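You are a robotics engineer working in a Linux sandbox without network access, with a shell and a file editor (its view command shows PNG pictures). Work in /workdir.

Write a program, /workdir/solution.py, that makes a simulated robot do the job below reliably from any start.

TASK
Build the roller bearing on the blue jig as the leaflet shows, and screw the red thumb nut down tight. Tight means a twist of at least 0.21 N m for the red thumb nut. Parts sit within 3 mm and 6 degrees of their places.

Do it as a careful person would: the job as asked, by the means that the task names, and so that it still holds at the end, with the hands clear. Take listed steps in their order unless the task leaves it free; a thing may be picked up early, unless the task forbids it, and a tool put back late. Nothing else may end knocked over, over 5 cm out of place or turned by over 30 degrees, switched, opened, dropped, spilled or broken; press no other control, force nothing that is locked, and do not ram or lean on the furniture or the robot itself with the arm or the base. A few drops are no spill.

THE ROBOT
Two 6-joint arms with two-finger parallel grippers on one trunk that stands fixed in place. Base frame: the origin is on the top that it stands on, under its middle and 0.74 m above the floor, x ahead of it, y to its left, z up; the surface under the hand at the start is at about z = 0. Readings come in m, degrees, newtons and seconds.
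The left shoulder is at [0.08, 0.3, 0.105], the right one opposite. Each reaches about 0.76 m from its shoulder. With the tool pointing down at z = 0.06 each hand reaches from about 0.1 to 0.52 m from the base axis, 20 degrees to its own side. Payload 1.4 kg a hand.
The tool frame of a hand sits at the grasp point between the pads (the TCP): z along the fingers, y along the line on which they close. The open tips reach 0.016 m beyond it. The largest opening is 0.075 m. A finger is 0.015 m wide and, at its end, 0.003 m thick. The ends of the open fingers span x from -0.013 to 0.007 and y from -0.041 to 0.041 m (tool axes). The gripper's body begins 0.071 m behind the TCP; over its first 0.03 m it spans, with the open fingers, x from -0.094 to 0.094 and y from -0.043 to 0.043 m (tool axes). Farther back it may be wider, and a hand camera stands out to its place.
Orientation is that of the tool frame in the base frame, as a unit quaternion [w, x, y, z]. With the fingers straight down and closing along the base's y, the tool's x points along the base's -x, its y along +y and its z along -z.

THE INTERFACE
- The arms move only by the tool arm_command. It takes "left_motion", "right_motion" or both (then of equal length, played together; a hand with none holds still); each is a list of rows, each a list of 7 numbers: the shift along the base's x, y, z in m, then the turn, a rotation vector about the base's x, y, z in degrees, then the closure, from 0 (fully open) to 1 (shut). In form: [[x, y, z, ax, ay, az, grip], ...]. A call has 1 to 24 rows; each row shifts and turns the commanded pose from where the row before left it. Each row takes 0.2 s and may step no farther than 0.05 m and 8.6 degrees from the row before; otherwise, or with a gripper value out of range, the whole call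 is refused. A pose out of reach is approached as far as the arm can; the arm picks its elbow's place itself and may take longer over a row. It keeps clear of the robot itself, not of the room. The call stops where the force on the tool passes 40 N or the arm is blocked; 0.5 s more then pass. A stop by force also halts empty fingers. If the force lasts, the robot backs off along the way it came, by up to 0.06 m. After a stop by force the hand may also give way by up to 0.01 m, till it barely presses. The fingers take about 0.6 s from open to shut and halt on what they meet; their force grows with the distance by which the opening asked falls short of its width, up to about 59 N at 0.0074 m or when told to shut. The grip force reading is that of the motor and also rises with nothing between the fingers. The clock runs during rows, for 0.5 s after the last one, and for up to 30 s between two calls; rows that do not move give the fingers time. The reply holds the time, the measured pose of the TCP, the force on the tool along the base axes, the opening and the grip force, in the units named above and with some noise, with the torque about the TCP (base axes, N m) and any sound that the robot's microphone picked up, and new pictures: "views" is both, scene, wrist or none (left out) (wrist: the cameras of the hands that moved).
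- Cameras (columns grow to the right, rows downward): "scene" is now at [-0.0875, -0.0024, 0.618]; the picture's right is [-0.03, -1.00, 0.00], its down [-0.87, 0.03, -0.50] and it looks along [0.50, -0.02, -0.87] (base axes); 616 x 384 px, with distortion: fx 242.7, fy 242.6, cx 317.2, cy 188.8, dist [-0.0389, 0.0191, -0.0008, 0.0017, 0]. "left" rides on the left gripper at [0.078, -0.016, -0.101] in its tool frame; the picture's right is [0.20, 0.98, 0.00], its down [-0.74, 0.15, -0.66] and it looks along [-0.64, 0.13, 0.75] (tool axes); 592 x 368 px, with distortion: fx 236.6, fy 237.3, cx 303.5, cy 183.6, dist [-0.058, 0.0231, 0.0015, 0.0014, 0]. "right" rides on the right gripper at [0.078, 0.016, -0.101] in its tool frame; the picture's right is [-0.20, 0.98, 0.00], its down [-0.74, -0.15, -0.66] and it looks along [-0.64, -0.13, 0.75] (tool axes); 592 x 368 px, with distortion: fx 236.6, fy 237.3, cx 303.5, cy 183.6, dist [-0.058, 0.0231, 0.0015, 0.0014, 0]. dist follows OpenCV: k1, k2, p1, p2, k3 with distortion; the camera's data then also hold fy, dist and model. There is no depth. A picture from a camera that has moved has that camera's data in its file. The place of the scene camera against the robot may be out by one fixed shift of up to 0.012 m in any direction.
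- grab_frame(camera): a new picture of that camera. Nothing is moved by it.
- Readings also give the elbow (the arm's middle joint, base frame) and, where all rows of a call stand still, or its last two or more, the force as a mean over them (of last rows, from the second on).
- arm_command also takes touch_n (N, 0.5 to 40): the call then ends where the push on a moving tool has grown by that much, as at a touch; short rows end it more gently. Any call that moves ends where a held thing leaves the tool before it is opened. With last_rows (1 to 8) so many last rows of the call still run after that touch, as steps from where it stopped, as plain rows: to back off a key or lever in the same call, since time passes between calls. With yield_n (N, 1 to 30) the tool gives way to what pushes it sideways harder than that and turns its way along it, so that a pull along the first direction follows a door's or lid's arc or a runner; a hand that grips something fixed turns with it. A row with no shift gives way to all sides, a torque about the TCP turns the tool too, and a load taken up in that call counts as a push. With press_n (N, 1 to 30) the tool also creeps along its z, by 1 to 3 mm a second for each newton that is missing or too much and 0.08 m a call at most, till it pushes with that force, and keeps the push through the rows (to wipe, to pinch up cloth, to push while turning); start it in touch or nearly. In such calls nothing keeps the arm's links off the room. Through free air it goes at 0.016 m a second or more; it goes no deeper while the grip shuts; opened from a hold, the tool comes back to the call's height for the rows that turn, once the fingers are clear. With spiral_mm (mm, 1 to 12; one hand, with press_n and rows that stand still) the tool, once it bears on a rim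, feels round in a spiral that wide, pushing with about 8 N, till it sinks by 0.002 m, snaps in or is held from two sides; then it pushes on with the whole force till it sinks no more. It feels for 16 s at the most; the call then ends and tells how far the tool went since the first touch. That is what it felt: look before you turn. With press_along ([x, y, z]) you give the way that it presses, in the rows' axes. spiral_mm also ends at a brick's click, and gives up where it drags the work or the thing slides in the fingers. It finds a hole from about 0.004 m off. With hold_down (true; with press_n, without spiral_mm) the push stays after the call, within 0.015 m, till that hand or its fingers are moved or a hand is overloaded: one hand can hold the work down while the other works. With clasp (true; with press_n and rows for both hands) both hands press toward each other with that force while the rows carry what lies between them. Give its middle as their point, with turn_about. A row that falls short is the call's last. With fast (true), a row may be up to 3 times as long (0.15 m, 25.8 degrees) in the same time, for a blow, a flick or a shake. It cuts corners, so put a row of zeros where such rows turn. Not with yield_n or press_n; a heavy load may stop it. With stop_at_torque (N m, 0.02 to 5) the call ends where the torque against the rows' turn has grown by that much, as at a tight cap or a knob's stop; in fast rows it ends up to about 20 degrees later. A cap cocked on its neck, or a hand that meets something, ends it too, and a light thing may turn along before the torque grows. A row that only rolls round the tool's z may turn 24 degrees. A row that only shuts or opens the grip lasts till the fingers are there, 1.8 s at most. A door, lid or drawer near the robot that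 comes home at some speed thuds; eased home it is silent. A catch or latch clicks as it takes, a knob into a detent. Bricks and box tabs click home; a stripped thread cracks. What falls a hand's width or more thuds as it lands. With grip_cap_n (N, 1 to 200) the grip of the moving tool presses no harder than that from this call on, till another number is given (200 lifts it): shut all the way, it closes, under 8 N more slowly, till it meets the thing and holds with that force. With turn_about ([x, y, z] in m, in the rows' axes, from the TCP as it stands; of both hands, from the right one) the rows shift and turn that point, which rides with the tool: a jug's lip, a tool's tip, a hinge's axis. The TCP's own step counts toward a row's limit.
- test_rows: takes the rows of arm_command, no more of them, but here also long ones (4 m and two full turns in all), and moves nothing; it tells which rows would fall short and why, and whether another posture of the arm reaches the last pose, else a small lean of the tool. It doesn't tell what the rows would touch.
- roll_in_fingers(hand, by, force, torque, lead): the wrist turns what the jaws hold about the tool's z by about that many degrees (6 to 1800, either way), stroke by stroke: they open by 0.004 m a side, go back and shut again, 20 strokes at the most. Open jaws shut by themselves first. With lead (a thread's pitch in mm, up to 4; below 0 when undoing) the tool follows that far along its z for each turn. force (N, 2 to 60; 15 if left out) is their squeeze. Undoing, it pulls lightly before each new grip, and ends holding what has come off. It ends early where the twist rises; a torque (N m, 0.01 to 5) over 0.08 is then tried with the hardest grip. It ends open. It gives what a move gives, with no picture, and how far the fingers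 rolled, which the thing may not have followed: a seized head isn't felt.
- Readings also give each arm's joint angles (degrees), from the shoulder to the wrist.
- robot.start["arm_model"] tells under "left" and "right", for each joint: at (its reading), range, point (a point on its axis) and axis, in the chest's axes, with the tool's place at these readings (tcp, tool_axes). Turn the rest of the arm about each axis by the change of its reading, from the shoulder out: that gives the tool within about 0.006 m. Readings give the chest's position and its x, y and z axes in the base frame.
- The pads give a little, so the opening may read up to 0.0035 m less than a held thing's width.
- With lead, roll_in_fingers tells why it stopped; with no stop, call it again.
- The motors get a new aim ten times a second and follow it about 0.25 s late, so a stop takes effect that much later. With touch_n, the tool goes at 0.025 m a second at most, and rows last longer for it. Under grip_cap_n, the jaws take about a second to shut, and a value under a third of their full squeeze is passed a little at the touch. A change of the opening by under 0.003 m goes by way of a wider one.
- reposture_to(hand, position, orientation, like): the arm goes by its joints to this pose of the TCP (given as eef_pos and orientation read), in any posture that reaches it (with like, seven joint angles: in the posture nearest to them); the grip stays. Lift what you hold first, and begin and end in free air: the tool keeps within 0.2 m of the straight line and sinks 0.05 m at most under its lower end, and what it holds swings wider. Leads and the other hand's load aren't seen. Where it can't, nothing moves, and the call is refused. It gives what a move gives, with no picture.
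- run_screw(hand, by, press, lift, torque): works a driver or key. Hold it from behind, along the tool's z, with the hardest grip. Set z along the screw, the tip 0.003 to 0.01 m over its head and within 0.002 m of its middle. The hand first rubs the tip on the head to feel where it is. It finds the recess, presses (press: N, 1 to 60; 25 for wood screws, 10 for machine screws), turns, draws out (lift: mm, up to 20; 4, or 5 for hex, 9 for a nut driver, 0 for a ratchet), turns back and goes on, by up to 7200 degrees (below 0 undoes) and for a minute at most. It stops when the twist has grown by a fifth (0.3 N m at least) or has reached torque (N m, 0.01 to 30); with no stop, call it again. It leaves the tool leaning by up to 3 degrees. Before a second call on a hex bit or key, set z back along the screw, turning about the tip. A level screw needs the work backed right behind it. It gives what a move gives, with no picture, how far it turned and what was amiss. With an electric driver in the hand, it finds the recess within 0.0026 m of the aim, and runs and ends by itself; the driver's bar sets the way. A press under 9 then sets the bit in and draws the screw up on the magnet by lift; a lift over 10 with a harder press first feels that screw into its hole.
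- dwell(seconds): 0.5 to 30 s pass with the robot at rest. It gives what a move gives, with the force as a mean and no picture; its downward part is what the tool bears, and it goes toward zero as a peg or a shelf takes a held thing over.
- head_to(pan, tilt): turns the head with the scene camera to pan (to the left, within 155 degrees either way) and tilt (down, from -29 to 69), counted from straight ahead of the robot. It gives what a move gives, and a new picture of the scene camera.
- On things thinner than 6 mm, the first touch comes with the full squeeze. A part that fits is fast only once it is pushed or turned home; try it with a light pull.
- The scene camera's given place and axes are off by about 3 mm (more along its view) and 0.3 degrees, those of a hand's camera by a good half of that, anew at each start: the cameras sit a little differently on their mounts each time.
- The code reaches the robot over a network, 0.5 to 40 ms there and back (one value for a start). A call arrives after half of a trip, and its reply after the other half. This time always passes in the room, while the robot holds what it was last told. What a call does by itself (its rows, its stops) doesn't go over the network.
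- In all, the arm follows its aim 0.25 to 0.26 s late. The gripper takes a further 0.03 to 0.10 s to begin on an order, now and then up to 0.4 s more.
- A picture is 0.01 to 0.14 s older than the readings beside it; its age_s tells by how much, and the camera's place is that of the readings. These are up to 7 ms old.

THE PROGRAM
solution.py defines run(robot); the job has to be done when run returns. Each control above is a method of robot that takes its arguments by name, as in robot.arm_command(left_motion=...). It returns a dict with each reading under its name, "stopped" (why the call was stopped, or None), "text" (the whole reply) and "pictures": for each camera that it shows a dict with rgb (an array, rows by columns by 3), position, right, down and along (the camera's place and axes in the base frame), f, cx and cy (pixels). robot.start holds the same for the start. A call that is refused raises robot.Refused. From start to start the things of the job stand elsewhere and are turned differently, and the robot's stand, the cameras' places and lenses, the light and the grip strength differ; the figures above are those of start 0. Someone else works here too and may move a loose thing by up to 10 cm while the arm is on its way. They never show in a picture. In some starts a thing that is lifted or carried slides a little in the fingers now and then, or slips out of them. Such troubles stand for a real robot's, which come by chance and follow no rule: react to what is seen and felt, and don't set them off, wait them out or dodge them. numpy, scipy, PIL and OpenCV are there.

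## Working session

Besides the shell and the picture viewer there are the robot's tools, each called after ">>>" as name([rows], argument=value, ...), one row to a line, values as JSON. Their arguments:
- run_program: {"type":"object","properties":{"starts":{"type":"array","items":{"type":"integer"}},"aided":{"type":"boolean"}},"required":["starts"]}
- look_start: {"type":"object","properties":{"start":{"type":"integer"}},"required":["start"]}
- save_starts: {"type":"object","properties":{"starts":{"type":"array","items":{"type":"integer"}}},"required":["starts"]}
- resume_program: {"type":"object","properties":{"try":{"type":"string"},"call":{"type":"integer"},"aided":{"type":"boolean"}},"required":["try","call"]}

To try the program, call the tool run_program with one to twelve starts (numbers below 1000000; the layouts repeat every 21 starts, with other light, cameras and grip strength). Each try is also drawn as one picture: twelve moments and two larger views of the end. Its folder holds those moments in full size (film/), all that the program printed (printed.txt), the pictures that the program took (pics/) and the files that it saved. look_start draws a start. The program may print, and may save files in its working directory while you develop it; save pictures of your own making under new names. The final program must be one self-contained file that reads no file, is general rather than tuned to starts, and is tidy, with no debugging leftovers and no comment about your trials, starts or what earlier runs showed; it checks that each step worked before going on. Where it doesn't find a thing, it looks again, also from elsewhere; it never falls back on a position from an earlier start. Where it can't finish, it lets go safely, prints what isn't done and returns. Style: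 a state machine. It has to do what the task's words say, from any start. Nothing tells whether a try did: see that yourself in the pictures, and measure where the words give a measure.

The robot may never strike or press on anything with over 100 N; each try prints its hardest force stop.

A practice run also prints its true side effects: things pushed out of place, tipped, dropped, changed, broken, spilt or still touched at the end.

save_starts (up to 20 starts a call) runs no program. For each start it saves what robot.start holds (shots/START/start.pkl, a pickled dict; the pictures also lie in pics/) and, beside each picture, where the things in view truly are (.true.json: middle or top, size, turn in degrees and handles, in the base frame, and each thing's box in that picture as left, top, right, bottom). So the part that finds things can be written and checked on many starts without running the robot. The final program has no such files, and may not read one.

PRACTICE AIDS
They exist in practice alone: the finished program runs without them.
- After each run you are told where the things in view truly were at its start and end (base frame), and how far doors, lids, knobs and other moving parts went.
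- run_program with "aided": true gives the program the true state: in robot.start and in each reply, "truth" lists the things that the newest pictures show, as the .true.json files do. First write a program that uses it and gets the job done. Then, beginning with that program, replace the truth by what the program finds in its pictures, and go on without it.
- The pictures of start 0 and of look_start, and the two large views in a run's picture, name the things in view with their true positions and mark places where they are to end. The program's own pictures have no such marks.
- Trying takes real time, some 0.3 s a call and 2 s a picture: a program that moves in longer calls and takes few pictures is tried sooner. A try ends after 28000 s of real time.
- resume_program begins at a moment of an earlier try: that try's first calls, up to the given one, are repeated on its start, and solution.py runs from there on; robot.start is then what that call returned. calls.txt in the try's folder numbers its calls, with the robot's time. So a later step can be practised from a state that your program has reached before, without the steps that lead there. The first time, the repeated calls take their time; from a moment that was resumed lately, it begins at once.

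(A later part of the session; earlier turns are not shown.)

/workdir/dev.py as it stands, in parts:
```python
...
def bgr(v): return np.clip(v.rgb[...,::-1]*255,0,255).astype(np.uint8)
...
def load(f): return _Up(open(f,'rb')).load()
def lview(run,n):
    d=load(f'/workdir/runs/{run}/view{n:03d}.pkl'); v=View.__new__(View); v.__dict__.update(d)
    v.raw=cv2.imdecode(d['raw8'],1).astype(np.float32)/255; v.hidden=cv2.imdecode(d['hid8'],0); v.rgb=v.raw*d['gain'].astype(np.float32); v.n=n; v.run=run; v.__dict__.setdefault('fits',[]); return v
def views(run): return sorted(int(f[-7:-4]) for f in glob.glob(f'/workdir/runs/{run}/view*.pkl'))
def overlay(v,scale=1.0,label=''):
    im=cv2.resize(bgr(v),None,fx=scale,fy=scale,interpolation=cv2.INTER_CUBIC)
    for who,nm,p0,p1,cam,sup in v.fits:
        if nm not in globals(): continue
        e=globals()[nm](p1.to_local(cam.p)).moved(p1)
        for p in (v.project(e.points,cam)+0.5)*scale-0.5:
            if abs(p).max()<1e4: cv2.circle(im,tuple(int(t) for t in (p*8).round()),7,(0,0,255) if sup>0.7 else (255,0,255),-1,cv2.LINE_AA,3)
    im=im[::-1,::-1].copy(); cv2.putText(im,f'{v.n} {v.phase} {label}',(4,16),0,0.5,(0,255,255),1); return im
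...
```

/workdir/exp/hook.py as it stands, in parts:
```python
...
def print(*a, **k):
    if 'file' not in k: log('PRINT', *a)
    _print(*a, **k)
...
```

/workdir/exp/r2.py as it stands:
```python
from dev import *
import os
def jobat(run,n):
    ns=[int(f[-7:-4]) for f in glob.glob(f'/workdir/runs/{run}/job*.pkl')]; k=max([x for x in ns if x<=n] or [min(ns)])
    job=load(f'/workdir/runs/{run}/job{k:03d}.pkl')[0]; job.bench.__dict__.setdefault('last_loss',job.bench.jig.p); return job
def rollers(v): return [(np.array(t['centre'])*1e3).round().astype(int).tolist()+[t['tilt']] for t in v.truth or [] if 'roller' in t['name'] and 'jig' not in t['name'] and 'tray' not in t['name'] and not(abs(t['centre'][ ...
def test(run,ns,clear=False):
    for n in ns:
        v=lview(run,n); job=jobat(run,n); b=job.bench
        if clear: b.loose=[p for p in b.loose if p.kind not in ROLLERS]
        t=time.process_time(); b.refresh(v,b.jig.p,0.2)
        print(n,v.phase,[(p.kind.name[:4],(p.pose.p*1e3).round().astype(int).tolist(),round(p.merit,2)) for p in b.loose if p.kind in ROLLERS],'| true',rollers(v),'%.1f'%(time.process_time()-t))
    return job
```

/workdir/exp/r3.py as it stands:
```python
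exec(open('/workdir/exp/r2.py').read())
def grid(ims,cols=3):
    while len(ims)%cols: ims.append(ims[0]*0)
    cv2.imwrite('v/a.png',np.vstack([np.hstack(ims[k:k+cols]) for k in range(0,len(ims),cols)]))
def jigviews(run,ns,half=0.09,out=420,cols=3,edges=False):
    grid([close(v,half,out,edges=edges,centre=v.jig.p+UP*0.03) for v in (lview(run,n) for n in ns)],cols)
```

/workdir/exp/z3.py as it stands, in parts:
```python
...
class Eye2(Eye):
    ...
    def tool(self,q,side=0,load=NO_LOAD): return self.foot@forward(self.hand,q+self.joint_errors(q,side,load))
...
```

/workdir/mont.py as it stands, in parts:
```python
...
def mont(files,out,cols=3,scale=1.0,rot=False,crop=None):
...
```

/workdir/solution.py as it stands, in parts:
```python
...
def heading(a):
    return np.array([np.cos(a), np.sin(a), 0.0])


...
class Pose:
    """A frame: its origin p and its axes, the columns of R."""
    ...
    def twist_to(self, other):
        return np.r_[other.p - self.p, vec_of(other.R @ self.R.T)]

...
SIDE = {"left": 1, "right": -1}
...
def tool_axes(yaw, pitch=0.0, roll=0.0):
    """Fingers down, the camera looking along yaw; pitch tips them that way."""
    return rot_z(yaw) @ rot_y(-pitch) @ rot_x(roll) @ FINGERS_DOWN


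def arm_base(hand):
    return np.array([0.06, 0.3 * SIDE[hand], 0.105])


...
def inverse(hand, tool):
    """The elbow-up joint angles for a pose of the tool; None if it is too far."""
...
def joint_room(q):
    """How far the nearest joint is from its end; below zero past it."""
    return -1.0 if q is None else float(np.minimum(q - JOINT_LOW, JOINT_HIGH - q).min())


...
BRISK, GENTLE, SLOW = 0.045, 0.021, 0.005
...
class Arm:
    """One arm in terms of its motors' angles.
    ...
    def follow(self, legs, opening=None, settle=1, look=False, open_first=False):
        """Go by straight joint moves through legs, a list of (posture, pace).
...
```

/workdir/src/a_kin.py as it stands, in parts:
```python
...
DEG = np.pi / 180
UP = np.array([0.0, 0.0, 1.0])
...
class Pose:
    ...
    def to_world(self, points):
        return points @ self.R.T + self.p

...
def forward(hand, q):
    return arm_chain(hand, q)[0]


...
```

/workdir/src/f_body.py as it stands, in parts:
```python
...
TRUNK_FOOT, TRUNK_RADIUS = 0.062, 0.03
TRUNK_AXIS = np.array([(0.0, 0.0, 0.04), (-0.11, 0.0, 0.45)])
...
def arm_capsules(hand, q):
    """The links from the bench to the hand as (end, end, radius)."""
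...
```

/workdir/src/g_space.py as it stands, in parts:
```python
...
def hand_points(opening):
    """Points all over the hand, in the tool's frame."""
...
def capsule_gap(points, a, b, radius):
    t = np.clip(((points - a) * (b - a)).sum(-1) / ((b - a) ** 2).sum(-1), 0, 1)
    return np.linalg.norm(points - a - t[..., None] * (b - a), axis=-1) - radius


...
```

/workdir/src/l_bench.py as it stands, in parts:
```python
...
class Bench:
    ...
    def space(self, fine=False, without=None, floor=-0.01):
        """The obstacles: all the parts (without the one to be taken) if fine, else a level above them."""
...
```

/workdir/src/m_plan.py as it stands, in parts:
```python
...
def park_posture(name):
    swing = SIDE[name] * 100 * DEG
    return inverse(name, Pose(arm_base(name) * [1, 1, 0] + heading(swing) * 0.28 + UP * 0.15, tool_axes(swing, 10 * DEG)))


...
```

```bash
cd /workdir; awk '/^\[ *(29[0-9]|30[0-9]|31[0-9]|32[0-9]|33[0-9]) /' runs/030_start107/trace.txt | grep -v "right 3 p\|fit sight\|look bias\| miss " | cut -c1-200 | head -120
```

```text
[290  663.8]     arm_command right 8 p [ 353.4 -200.2  110.7] w 19.6 F [0.1, -1.1, 0.1] T -0.01 4.1s
[290  663.8] == inspect 13
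[290  663.8]       fit watch_built filled_cage sup 0.93 n 98 d [-0.04  0.02  0.03] [ 0.01 -0.    0.06]
[290  663.8]       fit seated roller_shape sup 1.00 n 20 d [ 0.13 -0.07  0.09] [-0. -0.  0.]
[290  663.8] == choose 14
[290  663.8]    built [('inn', array([-0.2 , -0.76]), -0.0), ('cag', array([ 0.12, -0.67]), 0.4)] jig [ 330.68 -179.52    0.  ] 0.4
[290  663.8]    move ('right', 'outer ring', array([392.19,  98.97,   0.  ]), 'pitch 0', 'cost 0.36', 'q', array([ 46.24,  45.27, -39.83,  85.72,   1.52, 108.35]), 'direct', True) cpu 0.6
[290  663.8] == approach 14
[291  667.4]     arm_command right 10 p [344.8  69.2  83. ] w 25.5 F [-1.9, -1.1, -1.1] T 0.02 5.0s
[291  667.4] == grasp 14
[292  670.2]     arm_command right 9 p [348.3  65.1  41.5] w 25.5 F [1.8, 2.1, 0.5] T 0.02 3.0s
[292  670.2] PRINT Setback: the fingers did not get down beside the outer ring
[292  670.2] == recover 14
[293  673.0]     arm_command right 11 p [349.1  65.1 112.1] w 25.5 F [2.1, 2.6, 1.0] T 0.0 4.0s
[293  673.0] == choose 14
[293  673.0]    built [('inn', array([-0.2 , -0.76]), -0.0), ('cag', array([ 0.12, -0.67]), 0.4)] jig [ 330.66 -179.55    0.  ] 0.4
[293  673.0]    move ('right', 'outer ring', array([390.79,  98.33,   0.  ]), 'pitch 0', 'cost 0.36', 'q', array([ 46.32,  44.77, -38.98,  85.41,   1.52, 108.42]), 'direct', True) cpu 0.7
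[293  673.0] == approach 14
[294  675.8]     arm_command right 4 p [347.5  67.3  84.3] w 25.5 F [-1.3, -0.8, -1.8] T -0.02 4.1s
[294  675.8] == grasp 14
[295  678.7]     arm_command right 9 p [344.3  67.7  38.3] w 25.5 F [1.2, 2.7, 0.4] T 0.0 3.5s
[295  678.7]       swung [ 0.38 -0.02 -0.2 ] part-goal [-0.19  0.73  3.2 ] q [ 46.64  44.76 -27.7   75.18   1.4  108.71]
[299  683.5]     arm_command right 1 p [345.2  67.9  34.5] w 6.7 F [1.0, 0.5, 0.8] T -0.01 3.1s
[299  683.5]       fit grasp outer_ring_shape sup 0.20 n 21 d [ 2.3  -2.13  0.17] [ 0.04  0.   -0.  ]
[299  683.5]       held [-1.44 46.9  36.31] [  0.21   0.48 -57.29] vs plan [-1.38  0.   -0.58]
[299  683.5] == carry 14
[300  688.1]     arm_command right 19 p [ 335.7 -228.   133. ] w 6.7 F [1.5, 0.7, -3.7] T -0.01 8.6s
[300  688.1]       fit measure_held outer_ring_shape sup 0.12 n 13 d [0.8  0.45 1.61] [ 2.23  0.1  -0.09]
[300  688.1]       fit measure_held outer_ring_shape sup 0.08 n 8 d [1.79 1.14 1.67] [ 2.01 -1.21 -0.06]
[300  688.1]       fit measure_held outer_ring_shape sup 0.09 n 10 d [0.62 0.5  0.97] [ 0.61  1.8  -0.04]
[300  688.1]       fit measure_held outer_ring_shape sup 0.04 n 4 d [0.29 0.51 0.91] [ 0.85  0.7  -0.02]
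[300  688.1] PRINT Setback: the outer ring has shifted in the fingers
[300  688.1] == recover 14
[300  688.1] == set_down 14
[301  691.3]     arm_command right 11 p [290.8 -57.   87.2] w 6.7 F [-2.2, -1.6, -5.9] T 0.01 6.3s
[302  694.1]     arm_command right 9 p [292.8 -60.2  37.1] w 6.7 F [-0.7, 1.2, -2.3] T -0.02 4.2s
[303  696.3]     arm_command right 7 p [294.5 -58.5  91.3] w 18.6 F [-1.5, -0.6, -0.7] T 0.01 2.4s
[303  696.3] == choose 14
[303  696.3]    built [('inn', array([-0.2 , -0.76]), -0.0), ('cag', array([ 0.12, -0.67]), 0.4)] jig [ 330.65 -179.56    0.  ] 0.4
[303  696.3]    move ('right', 'outer ring', array([268.95, -16.79,   0.  ]), 'pitch 0', 'cost 0.00', 'q', array([ 44.97,  28.02, -12.22,  76.91,   1.39,   2.07]), 'direct', True) cpu 0.7
[303  696.3] == approach 14
[304  698.4]     arm_command right 4 p [299.2 -55.2  93. ] w 25.3 F [0.7, 0.9, -0.1] T -0.01 4.0s
[304  698.4] == grasp 14
[305  701.1]     arm_command right 8 p [298.6 -55.4  36.9] w 25.3 F [0.7, -0.6, -0.8] T -0.03 3.2s
[305  701.1]       swung [0.07 0.06 0.16] part-goal [ 0.61 -0.08  0.36] q [44.71 30.48 -3.35 66.16  1.68  1.48]
[306  702.0]     arm_command right 1 p [296.8 -54.8  37.3] w 6.5 F [0.9, 0.2, -0.4] T -0.08 3.2s
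[306  702.0]       fit grasp outer_ring_shape sup 0.06 n 6 d [-0.25 -0.69  0.01] [ 0.01  0.   -0.  ]
[306  702.0]       held [-0.51 46.85 38.34] [  0.29   0.55 -57.29] vs plan [-0.21  0.    1.39]
[306  702.0] == carry 14
[307  705.3]     arm_command right 12 p [ 333.7 -230.5  133.4] w 6.5 F [1.5, 0.5, -3.8] T -0.01 7.3s
[307  705.3]       fit measure_held outer_ring_shape sup 0.07 n 8 d [0.76 0.07 0.9 ] [ 1.54 -0.12 -0.07]
[307  705.3]       fit measure_held outer_ring_shape sup 0.05 n 5 d [0.29 0.31 0.58] [ 1.   -1.15 -0.01]
[307  705.3]       fit measure_held outer_ring_shape sup 0.09 n 10 d [0.42 0.46 0.62] [ 1.3  -1.97 -0.  ]
[307  705.3]       fit measure_held outer_ring_shape sup 0.07 n 8 d [-0.01  0.18  0.06] [ 0.67 -1.78  0.02]
[307  705.3] PRINT Setback: the outer ring has shifted in the fingers
[307  705.3] == recover 14
[307  705.3] == set_down 14
[308  708.5]     arm_command right 11 p [295.3 -55.2  95. ] w 6.5 F [-0.9, -0.5, -4.4] T -0.01 6.2s
[309  711.3]     arm_command right 9 p [293.5 -55.9  39.3] w 6.5 F [0.8, -0.6, -3.4] T 0.04 4.3s
[310  713.4]     arm_command right 7 p [292.  -54.8  91.9] w 18.7 F [-0.3, -0.8, -0.7] T -0.01 2.6s
[310  713.4] == choose 14
[310  713.4]    built [('inn', array([-0.2 , -0.76]), -0.0), ('cag', array([ 0.12, -0.67]), 0.4)] jig [ 330.73 -179.55    0.  ] 0.4
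[310  713.4]    move ('right', 'outer ring', array([268.32, -13.69,   0.  ]), 'pitch 0', 'cost 0.00', 'q', array([ 45.35,  28.42, -12.84,  77.16,   1.39,   2.43]), 'direct', True) cpu 0.5
[310  713.4] == approach 14
[311  715.3]     arm_command right 4 p [297.1 -53.1  91.8] w 26.6 F [-1.8, -1.3, 0.3] T 0.01 3.4s
[311  715.3] == grasp 14
[312  718.0]     arm_command right 8 p [299.1 -51.3  35.3] w 26.6 F [0.9, 0.5, 0.3] T 0.03 2.8s
[312  718.0]       swung [-0.1   0.35 -0.05] part-goal [ 0.85  1.11 -0.88] q [45.23 31.03 -3.9  65.9   1.23  2.32]
[314  720.1]     arm_command right 1 p [296.  -53.1  36.5] w 6.3 F [-0.4, -0.5, -0.5] T 0.06 2.8s
[314  720.1]       fit grasp outer_ring_shape sup 0.26 n 28 d [0.92 1.78 0.34] [ 0.    0.05 -0.  ]
[314  720.1]       held [-2.86 47.01 37.83] [  0.67   0.3  -57.29] vs plan [-2.61 -0.    1.08]
[314  720.1] == carry 14
[315  723.3]     arm_command right 12 p [ 329.5 -229.7  128.1] w 6.4 F [0.2, -0.7, -4.1] T 0.0 7.0s
[315  723.3]       fit measure_held outer_ring_shape sup 0.30 n 32 d [0.22 0.33 1.97] [-0.23  2.11 -0.13]
[315  723.3]       fit measure_held outer_ring_shape sup 0.12 n 13 d [1.63 1.58 1.79] [ 1.64 -0.47 -0.07]
[315  723.3]       fit measure_held outer_ring_shape sup 0.06 n 6 d [0.35 0.51 0.57] [ 0.15  1.41 -0.03]
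[315  723.3]       fit measure_held outer_ring_shape sup 0.08 n 9 d [0.57 0.8  1.07] [ 1.02  0.32 -0.04]
[315  723.3] PRINT Setback: the outer ring has shifted in the fingers
[315  723.3] == recover 14
[315  723.3] == set_down 14
[316  726.3]     arm_command right 10 p [291.1 -55.2  92. ] w 6.4 F [0.1, -1.0, -5.5] T 0.02 5.6s
[317  729.1]     arm_command right 9 p [294.3 -58.2  39.3] w 6.4 F [0.5, 0.7, -4.0] T 0.0 4.3s
[318  731.3]     arm_command right 7 p [294.7 -56.3  90.8] w 18.5 F [-0.1, -0.1, -0.2] T 0.0 2.8s
[318  731.3] == choose 14
[318  731.3]    built [('inn', array([-0.2 , -0.76]), -0.0), ('cag', array([ 0.12, -0.67]), 0.4)] jig [ 330.81 -179.57    0.  ] 0.4
[318  731.3]    move ('right', 'outer ring', array([271.01, -13.83,   0.  ]), 'pitch 0', 'cost 0.00', 'q', array([ 45.07,  28.82, -13.48,  77.42,   1.39,   2.11]), 'direct', True) cpu 0.5
[318  731.3] == approach 14
[319  733.3]     arm_command right 4 p [301.6 -52.2  90.5] w 25.6 F [-0.4, 0.2, -0.1] T 0.01 3.4s
[319  733.3] == grasp 14
[320  736.2]     arm_command right 9 p [298.4 -54.4  36.8] w 25.6 F [-0.3, -0.4, -0.3] T -0.03 3.2s
[320  736.2]       swung [ 0.16 -0.15  0.01] part-goal [-0.29 -0.32  1.05] q [44.99 30.42 -3.28 65.95  1.28  1.89]
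[322  738.3]     arm_command right 1 p [297.4 -55.4  37.4] w 6.5 F [-0.8, -1.2, -0.3] T -0.01 2.8s
[322  738.3]       fit grasp outer_ring_shape sup 0.21 n 23 d [1.09 2.12 0.27] [ 0.04  0.   -0.  ]
[322  738.3]       held [-1.72 47.09 38.38] [  0.25   0.18 -57.29] vs plan [-1.74  0.    1.73]
[322  738.3] == carry 14
[323  741.6]     arm_command right 12 p [ 334.5 -227.9  132.2] w 6.5 F [0.8, 1.5, -4.0] T -0.04 7.6s
[323  741.6]       fit measure_held outer_ring_shape sup 0.10 n 11 d [0.2  0.33 0.87] [ 0.88  0.18 -0.03]
[323  741.6]       fit measure_held outer_ring_shape sup 0.09 n 10 d [0.87 0.84 1.37] [ 1.25  0.48 -0.04]
[323  741.6]       fit measure_held outer_ring_shape sup 0.05 n 6 d [-0.08  0.6   1.12] [ 0.76  1.52 -0.02]
[323  741.6]       fit measure_held outer_ring_shape sup 0.04 n 5 d [-0.16  0.17  0.41] [ 0.37  0.43 -0.  ]
[323  741.6]       fit watch_built filled_cage sup 0.81 n 83 d [0.13 0.41 0.02] [-0.   -0.01 -0.15]
[324  744.5]     arm_command right 10 p [ 330.4 -226.1   86.1] w 6.5 F [0.5, -0.2, -4.2] T -0.01 5.8s
[324  744.5] == line_up 14
[324  744.5]       fit measure_held outer_ring_shape sup 0.18 n 19 d [0.37 0.35 1.06] [ 1.15  0.06 -0.03]
[324  744.5]       fit measure_held outer_ring_shape sup 0.07 n 8 d [0.01 0.31 0.68] [ 0.18  1.66 -0.01]
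[324  744.5]       fit measure_held outer_ring_shape sup 0.05 n 6 d [1.1  0.44 0.36] [ 0.66 -1.44 -0.01]
[324  744.5]       fit measure_held outer_ring_shape sup 0.05 n 6 d [-0.01  0.29  0.51] [0.45 0.42 0.  ]
[324  744.5]       fit watch_built filled_cage sup 0.81 n 50 d [ 1.01  0.05 -0.05] [-0.01  0.    0.1 ]
[324  744.5]       swung [ 1.19 -0.   -0.14] part-goal [1.   0.77 5.91] tilt [-0.95 -0.37] q [14.06 14.37  7.76 70.47  1.8   1.01]
[327  748.2] == insert 14
[327  748.2]       swung [ 1.57 -0.11  0.11] part-goal [ 1.11 -0.12  7.63] tilt [-0.96 -0.08] q [14.09 14.44  7.72 70.61  1.46  1.09]
[328  750.9]     arm_command right 10 p [ 328.5 -227.2   77.8] w 6.5 F [2.1, -0.8, 1.9] T 0.0 6.1s
[329  753.2]     arm_command right 8 p [ 331.7 -226.4   85.7] w 6.5 F [1.4, -0.4, -4.4] T 0.01 6.2s
[329  753.2] == line_up 14
[329  753.2]       fit measure_held outer_ring_shape sup 0.18 n 19 d [0.05 0.43 1.01] [ 1.09  0.37 -0.01]
[329  753.2]       fit measure_held outer_ring_shape sup 0.10 n 11 d [1.81 0.98 1.67] [ 2.54 -2.12  0.01]
[329  753.2]       fit measure_held outer_ring_shape sup 0.09 n 10 d [2.33 0.74 0.54] [ 1.4  -3.63 -0.  ]
[329  753.2]       fit measure_held outer_ring_shape sup 0.05 n 5 d [1.14 0.5  0.18] [ 0.29 -1.11 -0.02]
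[329  753.2]       fit watch_built filled_cage sup 0.74 n 48 d [-0.38  0.13 -0.01] [-0.01  0.   -0.1 ]
[329  753.2]       swung [1.18 0.08 0.14] part-goal [ 1.62 -0.07  5.58] tilt [-1.19 -0.13] q [14.09 14.45  7.7  70.22  1.52  1.09]
```

```bash
cd /workdir; cat > exp/z7.py <<'EOF'
exec(open('exp/r2.py').read())
run='030_start107'; ims=[]
for n in [n for n in views(run) if 291<=n<=326][:16]:
    v=lview(run,n)
    if v.phase in('grasp','carry','line_up'):
        t=[t for t in v.truth if 'outer' in t['name']]; print(n,v.phase,t and (t[0]['centre'],t[0]['tilt']), v.held and (v.tool@v.held).to_world(UP*0.018))
        im=overlay(v,1.0); ims.append(im)
mont(ims[:6],'v/a.png',2)
EOF
python3 -c "exec(open('exp/z7.py').read())"
```

```text
299 grasp ([0.384, 0.093, 0.019], 1) None
300 carry ([0.33, -0.18, 0.117], 1) [ 0.3369 -0.1802  0.1148]
306 grasp ([0.267, -0.011, 0.018], 0) None
307 carry ([0.329, -0.184, 0.116], 1) [ 0.3342 -0.1838  0.1137]
314 grasp ([0.265, -0.01, 0.018], 0) None
315 carry ([0.325, -0.183, 0.111], 1) [ 0.333  -0.1823  0.108 ]
322 grasp ([0.267, -0.011, 0.018], 0) None
```

View /workdir/v/a.png

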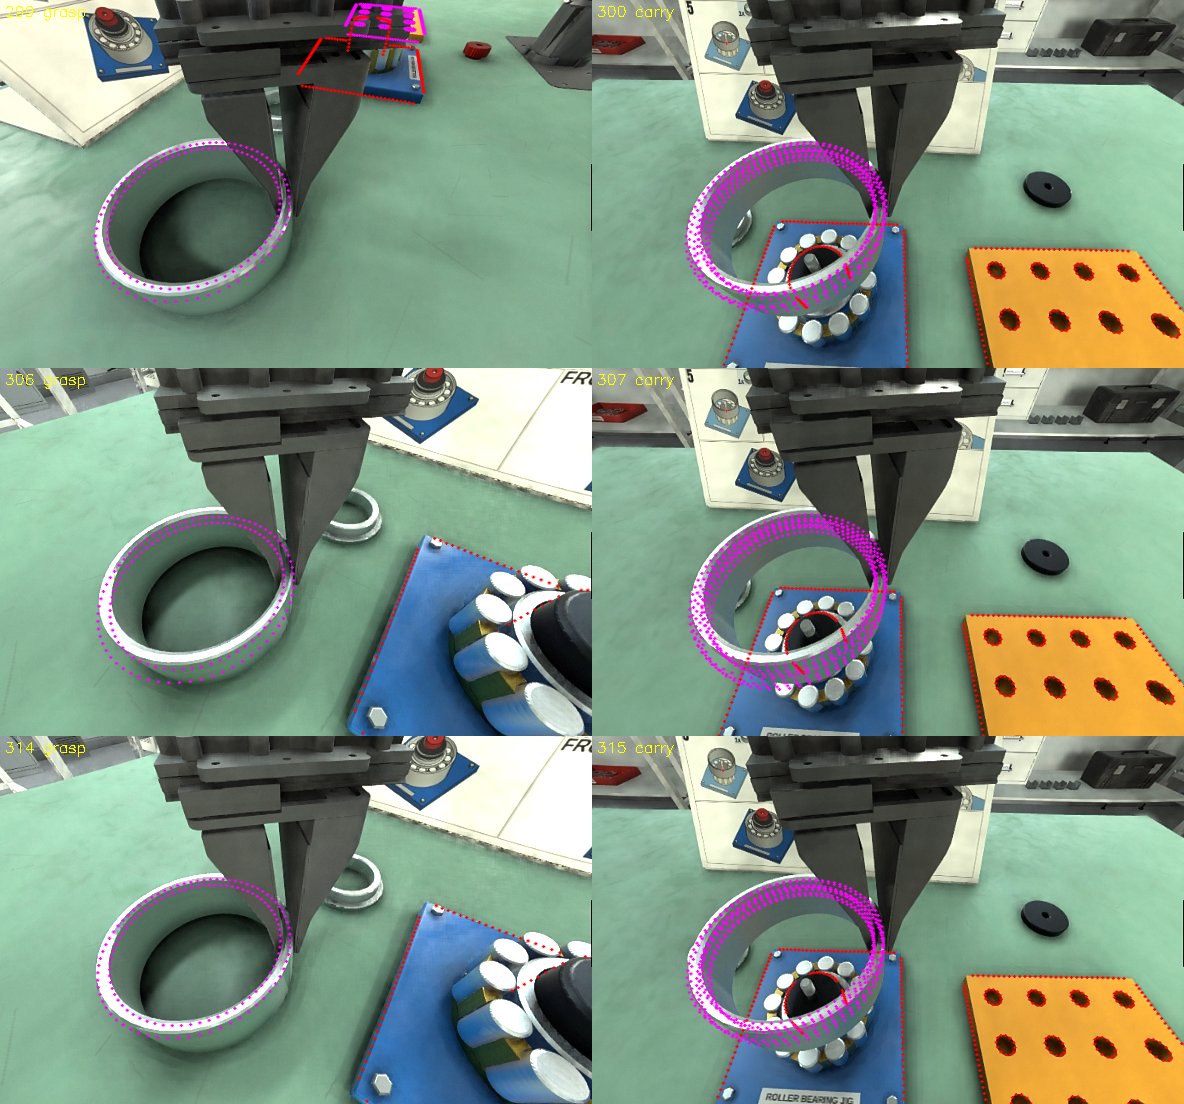

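```bash
cd /workdir; cat exp/r4.py; cat ed.py; for r in 030_start107 030_start108 027_start105 027_start109; do grep "fit grasp" runs/$r/trace.txt | awk '{for(i=1;i<=NF;i++) if($i=="sup") printf "%s:%s ", substr($(i-1),1,3), $(i+1)} END {print ""}'; done
```

```text
exec(open('/workdir/exp/r3.py').read())
def anyof(shape):
    def f(eye):
        e=shape(eye); return Outline(e.points,e.along,e.out,ANY)
    return f
def meas(v,shape,pose,doubt=None):
    doubt=doubt or [0.5,0.5,0.3,2 if v.kind is OUTER else 0.2,1 if v.kind is CAGE else 0.3,0.2]
    tool=v.tool; spread = np.kron(np.eye(2), tool.R) * doubt * np.repeat([MM, DEG], 3)
    return fit_outline(v, shape, pose, spread, pivot=tool.to_world(PAD))
NAME={INNER:'inner',ANGLE:'angle',DISC:'disc',OUTER:'outer',CAGE:'cage',NUT:'nut',ROLLER:'bearing roller'}
def cmp(runs,kinds,shapes):
  for run in runs:
    V=[lview(run,n) for n in views(run)]
    inner=[np.array(t['centre']) for v in V for t in v.truth or [] if 'inner' in t['name'] and abs(t['centre'][2]-0.028)<0.001]
    J=np.mean(inner,0)*[1,1,0] if inner else None
    for v in V:
        F=[f for f in v.fits if f[0]=='measure_held']
        if not F or v.kind not in kinds: continue
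        t=[t for t in v.truth or [] if NAME[v.kind] in t['name']]; o=[]
        for s in shapes(v.kind):
            f=meas(v,s,F[0][2]); d=(np.array(t[0]['centre'])-(f.pose.to_world(UP*v.kind.height/2)-v.jig.p+J))@v.tool.R*1e3 if t and J is not None else np.zeros(3)
            o.append('%.2f %s'%(f.support,d.round(1)))
        print(run[:3],v.n,v.kind.name[:5],t[0]['tilt'] if t else '',' | '.join(o))
def multi(runs,kinds,shapes,sz=1.0):
  for run in runs:
    V=[lview(run,n) for n in views(run)]
    inner=[np.array(t['centre']) for v in V for t in v.truth or [] if 'inner' in t['name'] and abs(t['centre'][2]-0.028)<0.001]
    J=np.mean(inner,0)*[1,1,0] if inner else None
    for v in V:
        F=[f for f in v.fits if f[0]=='measure_held']
        if not F or v.kind not in kinds or v.phase!='carry' and v.n not in (19,479,499,566,616,653,690): continue
        t=[t for t in v.truth or [] if NAME[v.kind] in t['name']]
        for s in shapes(v.kind):
          o=[]
          for slide in (0,3,6):
            f=meas(v,s,F[0][2].shifted(-UP*slide*MM),[1 if slide else 0.5,0.5,sz,2 if v.kind is OUTER else 0.2,3 if slide else 1,0.2]); d=(np.array(t[0]['centre'])-(f.pose.to_world(UP*v.kind.height/2)-v.jig.p+J))@v.tool.R*1e3 if t and J is not None else (F[0][2].p-f.pose.p)@v.tool.R*1e3
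            o.append('%.2f %4.1f %4.1f %4.1f t%.0f'%(f.support,*d,np.arccos(f.pose.R[2,2])/DEG))
          print(run[:3],v.n,v.kind.name[:5],t[0]['tilt'] if t else '',' | '.join(o))
def sub(f,a,b,n=1):
    f='/workdir/'+f; s=open(f).read(); assert a in s,(f,a); open(f,'w').write(s.replace(a,b) if n==0 else s.replace(a,b,n))
def block(f,a,b,new):
    """replace from the start of a up to (not including) the next b; b=None: to the end"""
    f='/workdir/'+f; s=open(f).read(); i=s.index(a); j=len(s) if b is None else s.index(b,i+len(a)); open(f,'w').write(s[:i]+new+s[j:])
inn:0.14 inn:0.14 inn:0.48 inn:0.14 cag:0.60 hel:0.84 hel:0.86 hel:0.79 hel:0.66 hel:0.82 hel:0.79 hel:0.75 hel:0.81 hel:0.83 hel:0.60 hel:0.81 hel:0.52 hel:0.88 hel:0.86 out:0.20 out:0.06 out:0.26 out:0.21 ang:0.99 clo:1.00 clo:0.67 
inn:0.64 cag:0.85 hel:0.81 hel:0.67 hel:0.64 hel:0.53 hel:0.57 hel:0.53 hel:0.68 hel:0.69 hel:0.73 hel:0.96 hel:0.44 hel:0.68 hel:0.78 hel:0.79 
inn:0.75 cag:0.80 hel:1.00 hel:0.86 hel:0.86 hel:0.89 hel:0.79 hel:0.48 hel:0.93 hel:0.84 hel:0.85 hel:0.93 hel:0.88 hel:0.91 hel:0.86 hel:0.67 hel:0.96 hel:0.85 hel:0.79 hel:0.44 fal:1.00 hel:0.88 
inn:0.62 cag:0.86 hel:0.71 hel:0.92 hel:0.92 hel:0.88 hel:0.96 hel:0.93 hel:0.88 hel:0.83 hel:0.81 hel:0.57 hel:0.88 hel:0.61 hel:0.90 hel:0.93 
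```

```bash
cd /workdir; awk '/^\[ *(16[0-9]|29[0-9]|31[0-4]) /' runs/030_start108/trace.txt | grep -v "fit sight\|look bias\| miss " | cut -c1-420 | head -60
```

```text
[160  342.2]     arm_command left 8 p [284.8  51.  110.6] w 19.9 F [0.5, 0.8, 0.2] T -0.01 4.4s
[160  342.2] == inspect 7
[160  342.2]       fit watch_built filled_cage sup 0.81 n 112 d [-0.07 -0.03 -0.02] [ 0.02  0.   -0.23]
[160  342.2]       fit seated roller_shape sup 1.00 n 24 d [ 0.43 -0.04  0.1 ] [-0.  0. -0.]
[160  342.2] == choose 8
[160  342.2]    built [('inn', array([ 0.01, -0.18]), 0.0), ('cag', array([-0.63, -0.08]), 1.2)] jig [318.73  70.56   0.  ] -0.3
[160  342.2]    move ('left', 'roller', array([  83.19, -177.99,    0.  ]), 'pitch 0', 'cost 1.25', 'q', array([-80.91,  48.35, -45.56,  85.6 ,  -2.63, -97.11]), 'direct', True) cpu 1.0
[160  342.2] == approach 8
[161  348.1]     arm_command left 20 p [  84.5 -179.1   89.6] w 31.4 F [-0.2, 2.7, -0.4] T 0.0 7.1s
[161  348.1] == grasp 8
[162  349.6]     arm_command left 9 p [  83.2 -179.1   86.4] w 31.4 F [-0.8, 2.8, -0.3] T 0.0 1.7s
[162  349.6] PRINT Setback: the left arm stopped: left hand out of reach, approached as far as the arm can
[162  349.6] == recover 8
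[163  350.4]     reposture_to left 0 p [  83.5 -179.1   86.5] w 31.4 F [0.6, -2.7, -0.2] T -0.03 1.0s
[164  352.5]     arm_command left 8 p [  83.6 -178.5  116.6] w 31.4 F [0.2, -3.4, 2.1] T -0.04 3.8s
[164  352.5] == choose 8
[164  352.5]    built [('inn', array([ 0.01, -0.18]), 0.0), ('cag', array([-0.63, -0.08]), 1.2)] jig [318.42  70.49   0.  ] -0.3
[164  352.5]    move ('left', 'roller', array([  83.33, -178.03,    0.  ]), 'pitch 0', 'cost 1.26', 'q', array([-80.85,  48.48, -45.66,  85.47,  -2.63, -97.08]), 'direct', True) cpu 1.1
[164  352.5] == approach 8
[165  357.1]     arm_command left 5 p [  85.3 -177.8   87.3] w 31.4 F [0.7, -0.5, 0.3] T -0.02 5.5s
[165  357.1] PRINT Setback: the left arm stopped: left hand out of reach, approached as far as the arm can
[165  357.1] == recover 8
[166  357.9]     reposture_to left 0 p [  85.2 -178.9   87.2] w 31.4 F [0.6, -1.5, 0.7] T -0.03 1.0s
[167  359.9]     arm_command left 7 p [  85.4 -173.5  113.1] w 31.4 F [-0.3, 2.2, -0.5] T 0.0 3.9s
[167  359.9] == choose 8
[167  359.9]    built [('inn', array([ 0.01, -0.18]), 0.0), ('cag', array([-0.63, -0.08]), 1.2)] jig [318.3   70.46   0.  ] -0.4
[167  359.9]    move ('left', 'roller', array([  83.11, -177.94,    0.  ]), 'pitch 0', 'cost 1.26', 'q', array([-80.85,  48.47, -45.59,  85.36,  -2.63, -97.1 ]), 'direct', True) cpu 1.0
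[167  359.9] == approach 8
[168  364.9]     arm_command left 4 p [  87.2 -179.    86.3] w 31.4 F [0.1, 1.0, -0.4] T -0.02 6.1s
[168  364.9] == grasp 8
[169  366.1]     arm_command left 9 p [  85.3 -178.1   84. ] w 31.4 F [0.2, -1.1, 1.4] T -0.02 1.3s
[169  366.1] PRINT Setback: the left arm stopped: left hand out of reach, approached as far as the arm can
[169  366.1] == recover 8
[290  646.9]     arm_command left 9 p [286.1  88.6  62. ] w 13.5 F [-0.2, -0.1, -0.1] T -0.01 4.3s
[290  646.9] == release 12
[291  649.3]     arm_command left 8 p [284.9  87.7 110.1] w 19.4 F [0.0, -0.3, 0.3] T 0.0 4.3s
[291  649.3] == inspect 12
[291  649.3]       fit watch_built filled_cage sup 0.84 n 104 d [0.11 0.46 0.06] [-0.   -0.01 -0.5 ]
[291  649.3]       fit seated roller_shape sup 1.00 n 24 d [ 0.83 -0.3   0.12] [-0.01 -0.    0.  ]
[291  649.3] == choose 13
[291  649.3]    built [('inn', array([ 0.01, -0.18]), 0.0), ('cag', array([0.47, 0.25]), -0.4)] jig [319.07  69.61   0.  ] -0.1
[291  649.3]    move ('left', 'roller', array([  82.51, -177.89,    0.  ]), 'pitch 0', 'cost 0.49', 'q', array([-81.09,  48.56, -45.58,  85.24,  -2.65, -97.15]), 'direct', True) cpu 0.5
[291  649.3] == approach 13
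[292  653.5]     arm_command left 14 p [  78.7 -179.3   88. ] w 32.6 F [-0.4, 0.3, -0.5] T -0.02 5.9s
[292  653.5] == grasp 13
[293  654.6]     arm_command left 9 p [  78.8 -177.2   82.3] w 32.6 F [0.5, -0.8, 0.4] T -0.03 1.5s
[293  654.6] PRINT Setback: the left arm stopped: left hand out of reach, approached as far as the arm can
[293  654.6] == recover 13
[294  655.4]     reposture_to left 0 p [  78.3 -177.6   82.6] w 32.6 F [0.6, 0.6, -1.1] T 0.03 1.0s
[295  657.4]     arm_command left 7 p [  77.8 -175.9  114.8] w 32.6 F [0.4, 2.2, -1.5] T 0.01 3.5s
[295  657.4] == choose 13
[295  657.4]    built [('inn', array([ 0.01, -0.18]), 0.0), ('cag', array([0.47, 0.25]), -0.4)] jig [319.05  69.61   0.  ] -0.1
[295  657.4]    move ('left', 'roller', array([  84.85, -179.58,    0.  ]), 'pitch 0', 'cost 0.63', 'q', array([-80.84,  49.41, -47.09,  85.9 ,  -2.64, -96.9 ]), 'direct', True) cpu 0.4
[295  657.4] == approach 13
[296  660.9]     arm_command left 5 p [  87.7 -182.6   82. ] w 32.6 F [0.3, 1.4, -0.7] T -0.01 5.0s
[296  660.9] == grasp 13
[297  662.8]     arm_command left 8 p [  83.8 -178.2   62.5] w 32.5 F [1.4, -4.1, 0.9] T -0.06 2.3s
[297  662.8] PRINT Setback: the left arm stopped: left hand out of reach, approached as far as the arm can
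[297  662.8] == recover 13
[298  663.5]     reposture_to left 0 p [  84.1 -177.6   61.5] w 32.5 F [0.4, 0.0, 0.0] T -0.01 STOP stopped (left hand): the arm was blocked (hand on the robot's body); the commanded pose is now the measured one 0.9s
```

```bash
cd /workdir; ls runs/030_start108/film | head -20; grep -n "blocked" runs/*/trace.txt | cut -c1-220 | head -20; grep -l "out of reach" runs/*/trace.txt; awk '/^\[ *(298|299|30[0-9]|31[0-4]) /' runs/030_start108/trace.txt | grep -v "fit sight\|look bias\| miss " | cut -c1-260 | head -50
```

```text
00_0s.png
01_29s.png
02_97s.png
03_144s.png
04_208s.png
05_290s.png
06_447s.png
07_619s.png
08_681s.png
09_801s.png
10_964s.png
11_997s.png
runs/030_start108/trace.txt:1025:[298  663.5]     reposture_to left 0 p [  84.1 -177.6   61.5] w 32.5 F [0.4, 0.0, 0.0] T -0.01 STOP stopped (left hand): the arm was blocked (hand on the robot's body); the commanded pose
runs/030_start108/trace.txt
[298  663.5]     reposture_to left 0 p [  84.1 -177.6   61.5] w 32.5 F [0.4, 0.0, 0.0] T -0.01 STOP stopped (left hand): the arm was blocked (hand on the robot's body); the commanded pose is now the measured one 0.9s
[299  666.2]     arm_command left 10 p [  85.1 -175.7  111.4] w 32.4 F [0.0, -3.8, 1.2] T -0.01 4.7s
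[299  666.2] == choose 13
[299  666.2]    built [('inn', array([ 0.01, -0.18]), 0.0), ('cag', array([0.47, 0.25]), -0.4)] jig [319.02  69.66   0.  ] -0.1
[299  666.2]    move None cpu 0.3
[299  666.2] == search 13
[299  666.2] == survey 13
[300  673.4]     arm_command left 24 p [303.9 528.4 149.9] w 75.1 F [1.4, 2.5, 1.8] T 0.05 6.6s
[301  675.9]     arm_command left 10 p [  9.4 575.4 148. ] w 75.1 F [0.2, 2.0, 1.9] T 0.03 2.4s
[302  677.5]     head_to {'pan': 0, 'tilt': 62}
[303  679.1]     head_to {'pan': 45, 'tilt': 62}
[304  681.2]     head_to {'pan': -45, 'tilt': 62}
[304  681.2] == choose 13 [('ang', 154, 399), ('out', 307, 375), ('cla', 382, 230), ('thu', 422, -307), ('rol', 709, 635), ('rol', 84, -180)]
[304  681.2]    built [('inn', array([ 0.01, -0.18]), 0.0), ('cag', array([0.47, 0.25]), -0.4)] jig [318.97  69.79   0.  ] -0.1
[304  681.2]    move ('left', 'roller', array([  84.11, -180.06,    0.  ]), 'pitch 0', 'cost 0.66', 'q', array([-80.97,  49.62, -47.41,  85.97,  -2.64, -97.  ]), 'direct', True) cpu 0.5
[304  681.2] == approach 13
[305  695.4]     arm_command left 24 p [423.1  88.2 123.7] w 32.0 F [-4.3, 0.7, -1.2] T -0.04 14.4s
[306  698.7]     arm_command left 14 p [  77.6 -181.9   87.5] w 32.0 F [-1.3, 3.8, -0.7] T -0.04 5.0s
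[306  698.7] == grasp 13
[307  700.1]     arm_command left 9 p [  77.9 -180.8   84.1] w 32.0 F [-0.2, -0.4, 0.9] T -0.03 1.9s
[307  700.1] PRINT Setback: the left arm stopped: left hand out of reach, approached as far as the arm can
[307  700.1] == recover 13
[308  701.0]     reposture_to left 0 p [  77.5 -180.7   84.4] w 32.0 F [-0.3, 2.3, -1.6] T -0.01 1.1s
[309  702.9]     arm_command left 7 p [  76.5 -180.   116.7] w 32.0 F [-0.5, 1.7, -1.1] T 0.02 3.6s
[309  702.9] == choose 13
[309  702.9]    built [('inn', array([ 0.01, -0.18]), 0.0), ('cag', array([0.47, 0.25]), -0.4)] jig [318.97  69.79   0.  ] -0.1
[309  702.9]    move ('left', 'roller', array([  85.08, -179.31,    0.  ]), 'pitch 0', 'cost 0.62', 'q', array([-80.84,  49.35, -46.93,  85.76,  -2.65, -96.87]), 'direct', True) cpu 0.5
[309  702.9] == approach 13
[310  707.2]     arm_command left 5 p [  85.5 -182.8   81.5] w 32.0 F [0.1, 1.1, -1.0] T -0.02 5.4s
[310  707.2] == grasp 13
[311  709.0]     arm_command left 8 p [  85.7 -181.8   77.2] w 31.7 F [1.0, -4.4, 5.1] T -0.02 1.8s
[311  709.0] PRINT Setback: the left arm stopped: left hand out of reach, approached as far as the arm can
[311  709.0] == recover 13
[312  709.8]     reposture_to left 0 p [  85.  -181.5   77.3] w 31.7 F [0.0, 0.2, 2.7] T -0.02 1.0s
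[313  710.9]     arm_command left 8 p [  85.3 -181.5   77.3] w 31.7 F [0.4, -1.6, 2.2] T -0.02 2.4s
[313  710.9] PRINT Setback: the left arm stopped: left hand out of reach, approached as far as the arm can
[313  710.9] == recover 13
[314  711.7]     reposture_to left 0 p [  85.  -181.2   77.3] w 32.1 F [-1.1, 3.2, -0.6] T 0.01 1.1s
```

```bash
cd /workdir; cat > exp/z8.py <<'EOF'
exec(open('exp/r2.py').read())
run='030_start108'
v=lview(run,310); im=cv2.resize(bgr(v),None,fx=1.2,fy=1.2)[::-1,::-1].copy()
mont([im,'runs/030_start108/film/09_801s.png'],'v/a.png',2)
print(park_posture('right')/DEG)
for n in (161,165,296,310):
    job=jobat(run,n); h=job.hands[0]; sp=job.planner.space(h,True); t=forward('left',h.arm.q); P=t.to_world(hand_points(0.032))
    print(n,h.arm.q/DEG,job.hands[1].arm.q/DEG,[round(float(o(P).min()*1e3)) for o in sp.obstacles[:4]+sp.obstacles[-8:]], [ (round(capsule_gap(np.linspace(a,b,10),*TRUNK_AXIS,TRUNK_RADIUS+r).min()*1e3)) for a,b,r in arm_capsules('left',h.arm.q)])
EOF
python3 -c "exec(open('exp/z8.py').read())"
```

```text
[-100.        2.3134    5.644    72.0425   -0.        0.    ]
161 [-81.0095  48.4153 -45.4985  85.4966  -2.4148 -96.8025] [-100.3805    3.0161    5.0784   72.2909   -0.3684   -0.1813] [83, 114, 94, 369, 34, 44, 117, 187, 317, 322, 197, 283] [226, 102, 89, 109, 169, 163]
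165 [-80.8472  48.1703 -44.5013  85.017   -2.569  -96.8848] [-100.3805    3.0161    5.0784   72.2909   -0.3684   -0.1813] [80, 114, 94, 366, 34, 45, 118, 188, 318, 322, 197, 284] [226, 103, 90, 110, 169, 163]
296 [-80.6021  50.1358 -46.8189  85.5574  -2.6903 -96.7167] [-100.0085    2.0674    5.4571   72.2908   -0.0823    0.1886] [75, 118, 95, 361, 28, 42, 119, 190, 314, 318, 192, 279] [226, 100, 87, 109, 173, 167]
310 [-80.9233  50.5027 -47.4055  85.9973  -2.522  -97.016 ] [-100.0085    2.0674    5.4571   72.2908   -0.0823    0.1886] [75, 118, 95, 363, 26, 40, 120, 191, 314, 317, 191, 278] [226, 99, 86, 107, 172, 166]
```

View /workdir/v/a.png

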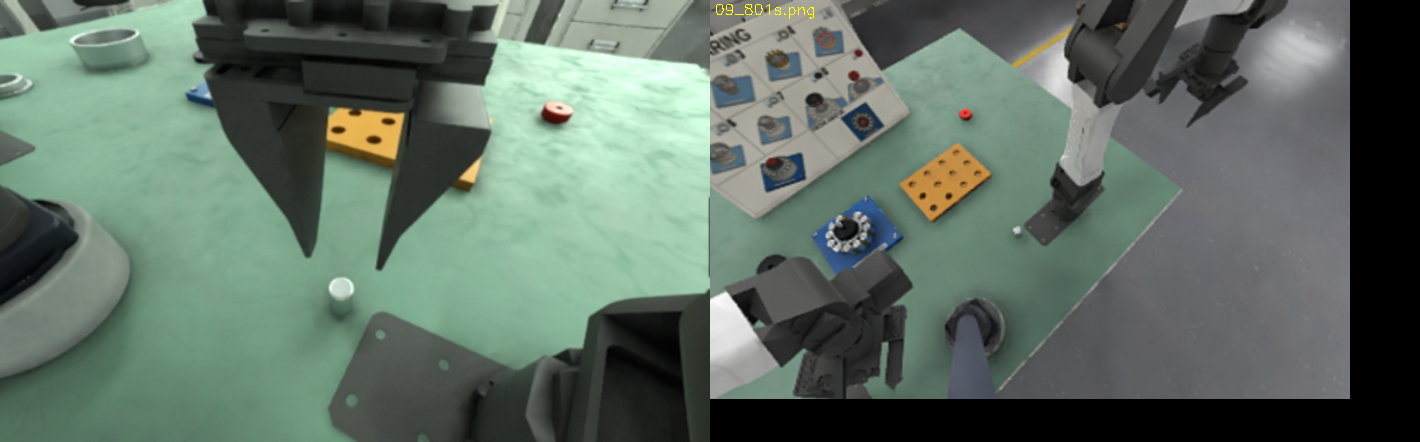

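```bash
cd /workdir; cat build.py; python3 - <<'EOF'
import json
for t in json.load(open('/workdir/shots/3/pics/000_scene.true.json'))['things']: print(t['name'],t['centre'],end='; ')
EOF
grep -l test_rows exp/*.py | head; grep -h -m2 -A3 "test_rows" runs/00*/printed.txt | head -20
```

```text
"""python3 build.py [final] [resume=runs/x/jobN.pkl] [state=name] [stop=expr] [extra=file]"""
import sys,glob,re
o=dict(a.split('=',1) if '=' in a else (a,1) for a in sys.argv[1:])
s=''.join(open(f).read() for f in sorted(glob.glob('/workdir/src/*.py')))
if 'final' not in o:
    job=s[s.index("# ---- states"):]; states=[n for n in re.findall(r"    def (\w+)\(self\):",job) if re.search(r"self\.%s\b(?![(.])"%n,s[s.index("class Job"):]) or n=="begin"]; states=[n for n in states if n not in ('entry',)]
    if 'extra' in o: s+=open(o['extra']).read()
    s+=f"\nSTATES={states!r}\nSAVE=('choose','carry','line_up','insert','screw','recover','grasp','set_down','release')\nRESUME={('/workdir/'+o['resume']) if 'resume' in o else None!r}\nRESUME_STATE={o.get('state')!r}\nSTOP={'lambda job,name: '+o['stop'] if 'stop' in o else None}\n"+open('/workdir/exp/hook.py').read()
    print(states)
compile(s,'solution.py','exec'); open('/workdir/solution.py','w').write(s); print(len(s.splitlines()),'lines')
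bearing roller [0.143, 0.238, 0.013]; bearing roller [0.423, -0.119, 0.013]; bearing roller [0.401, -0.163, 0.013]; bearing roller [0.141, 0.152, 0.013]; bearing roller [0.214, 0.091, 0.013]; bearing roller [0.364, -0.035, 0.013]; bearing roller [0.311, 0.199, 0.013]; bearing roller [0.086, -0.18, 0.013]; bearing roller [0.297, -0.288, 0.013]; bearing roller [0.144, -0.034, 0.013]; bearing roller [0.489, -0.243, 0.013]; bearing roller [0.123, -0.164, 0.013]; ribbed inner ring [0.449, 0.027, 0.016]; brass cage [0.238, 0.233, 0.013]; wide outer ring [0.309, 0.375, 0.018]; clamp disc [0.383, 0.23, 0.005]; 
```

```bash
cd /workdir; cat > exp/t_rows.py <<'EOF'
import pickle
def run(robot):
    arms={n:Arm(robot,n) for n in SIDE}; R=arms['right']; L=arms['left']; out=[]
    R.follow([(park_posture('right'),BRISK)])
    L.follow([(inverse('left',Pose((0.25,0.0,0.14),tool_axes(-50*DEG,10*DEG))),BRISK)],0.032)
    def probe(arm,poses,tag):
        qs=[inverse(arm.name,p) for p in poses]; qs=[q for q in qs if joint_room(q)>0]
        if len(qs)<2: return
        P=[forward(arm.name,q) for q in [arm.aim]+qs]
        rows=[[*(a.twist_to(b)/np.repeat([1,DEG],3)).tolist(),arm.grip] for a,b in zip(P,P[1:])]
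        try: r=robot.test_rows(**{arm.name+'_motion':rows})
        except robot.Refused as e: print(tag,'refused',e); return
        out.append((tag,qs,r['text'],R.q,L.q))
        if len(out)<3: print(tag,r['text'][:600],list(r))
    for x in (0.06,0.10,0.14):
        for yaw,pitch in ((15,0),(-80,0),(-80,25),(-30,10),(-130,10),(-175,0)):
            for z in (0.03,0.09):
                probe(L,[Pose((x,y,z),tool_axes(yaw*DEG,pitch*DEG)) for y in np.arange(-0.11,-0.25,-0.006)],('other',x,yaw,pitch,z))
    for a in (0,45,90):
        for yaw in (0,-90,-150,60):
            probe(L,[Pose(heading(a*DEG)*r+UP*0.03,tool_axes(yaw*DEG,0)) for r in np.arange(0.2,0.06,-0.006)],('trunk',a,yaw))
    for a in (0,-60):
        for yaw in (0,-90,90):
            for pitch in (0,-20):
                probe(L,[Pose(arm_base('left')*[1,1,0]+heading(a*DEG)*r+UP*0.03,tool_axes((a+yaw)*DEG,pitch*DEG)) for r in np.arange(0.22,0.08,-0.006)],('own',a,yaw,pitch))
    pickle.dump(out,open('rows.pkl','wb')); print(len(out))
EOF
cat src/*.py exp/t_rows.py > solution.py
```

```text
(no output)
```

>>> run_program(starts=[3])

```text
start 3: the program ran to its end; ended at 11 s after 61 calls; force stops 0; side effects: none; picture: runs/031_start3/film.png
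truly, at the start (base frame, m): bearing roller middle [0.143, 0.238, 0.013], turned -41.0 degrees; bearing roller middle [0.423, -0.119, 0.013], turned 56.0 degrees; bearing roller middle [0.401, -0.163, 0.013], turned -143.0 degrees; bearing roller middle [0.141, 0.152, 0.013], turned 156.0 degrees; bearing roller middle [0.214, 0.091, 0.013], turned 160.0 degrees; bearing roller middle [0.364, -0.035, 0.013], turned 67.0 degrees; bearing roller middle [0.311, 0.199, 0.013], turned -110.0 degrees; bearing roller middle [0.086, -0.18, 0.013], turned -119.0 degrees; bearing roller middle [0.297, -0.288, 0.013], turned -60.0 degrees; bearing roller middle [0.144, -0.034, 0.013], turned -49.0 degrees; bearing roller middle [0.489, -0.243, 0.013], turned -142.0 degrees; bearing roller middle [0.123, -0.164, 0.013], turned -138.0 degrees; ribbed inner ring middle [0.449, 0.027, 0.016], turned 43.0 degrees; brass cage middle [0.238, 0.233, 0.013], turned 2.0 degrees; wide outer ring middle [0.309, 0.375, 0.018], turned -40.0 degrees; clamp disc middle [0.383, 0.23, 0.005], turned 159.0 degrees
truly, at the end (base frame, m): bearing roller middle [0.143, 0.238, 0.013], turned -41.0 degrees; bearing roller middle [0.401, -0.163, 0.013], turned -143.0 degrees; bearing roller middle [0.141, 0.152, 0.013], turned 156.0 degrees; bearing roller middle [0.214, 0.091, 0.013], turned 160.0 degrees; bearing roller middle [0.311, 0.199, 0.013], turned -110.0 degrees; bearing roller middle [0.086, -0.18, 0.013], turned -119.0 degrees; bearing roller middle [0.297, -0.288, 0.013], turned -60.0 degrees; bearing roller middle [0.144, -0.034, 0.013], turned -49.0 degrees; bearing roller middle [0.489, -0.243, 0.013], turned -142.0 degrees; bearing roller middle [0.123, -0.164, 0.013],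 turned -138.0 degrees; ribbed inner ring middle [0.449, 0.027, 0.016], turned 43.0 degrees; brass cage middle [0.238, 0.233, 0.013], turned 2.0 degrees; wide outer ring middle [0.309, 0.375, 0.018], turned -40.0 degrees; thin angle ring middle [0.153, 0.398, 0.007], turned 179.0 degrees; clamp disc middle [0.383, 0.23, 0.005], turned 159.0 degrees; red thumb nut middle [0.424, -0.306, 0.008], turned -143.0 degrees
('other', 0.06, 15, 0, 0.03) left hand would fall short: row 9, 10, 11, 12, 13, 14, 15, 16, 17, 18 (row 9: the arm would meet the robot's body; short by 0.003 m and 0.0 degrees; no clear posture reaches the last pose from here) ['stopped', 'text', 'left hand would fall short', 'pictures']
('other', 0.06, 15, 0, 0.09) every row is in reach ['stopped', 'text', 'every row is in reach', 'pictures']
57
```

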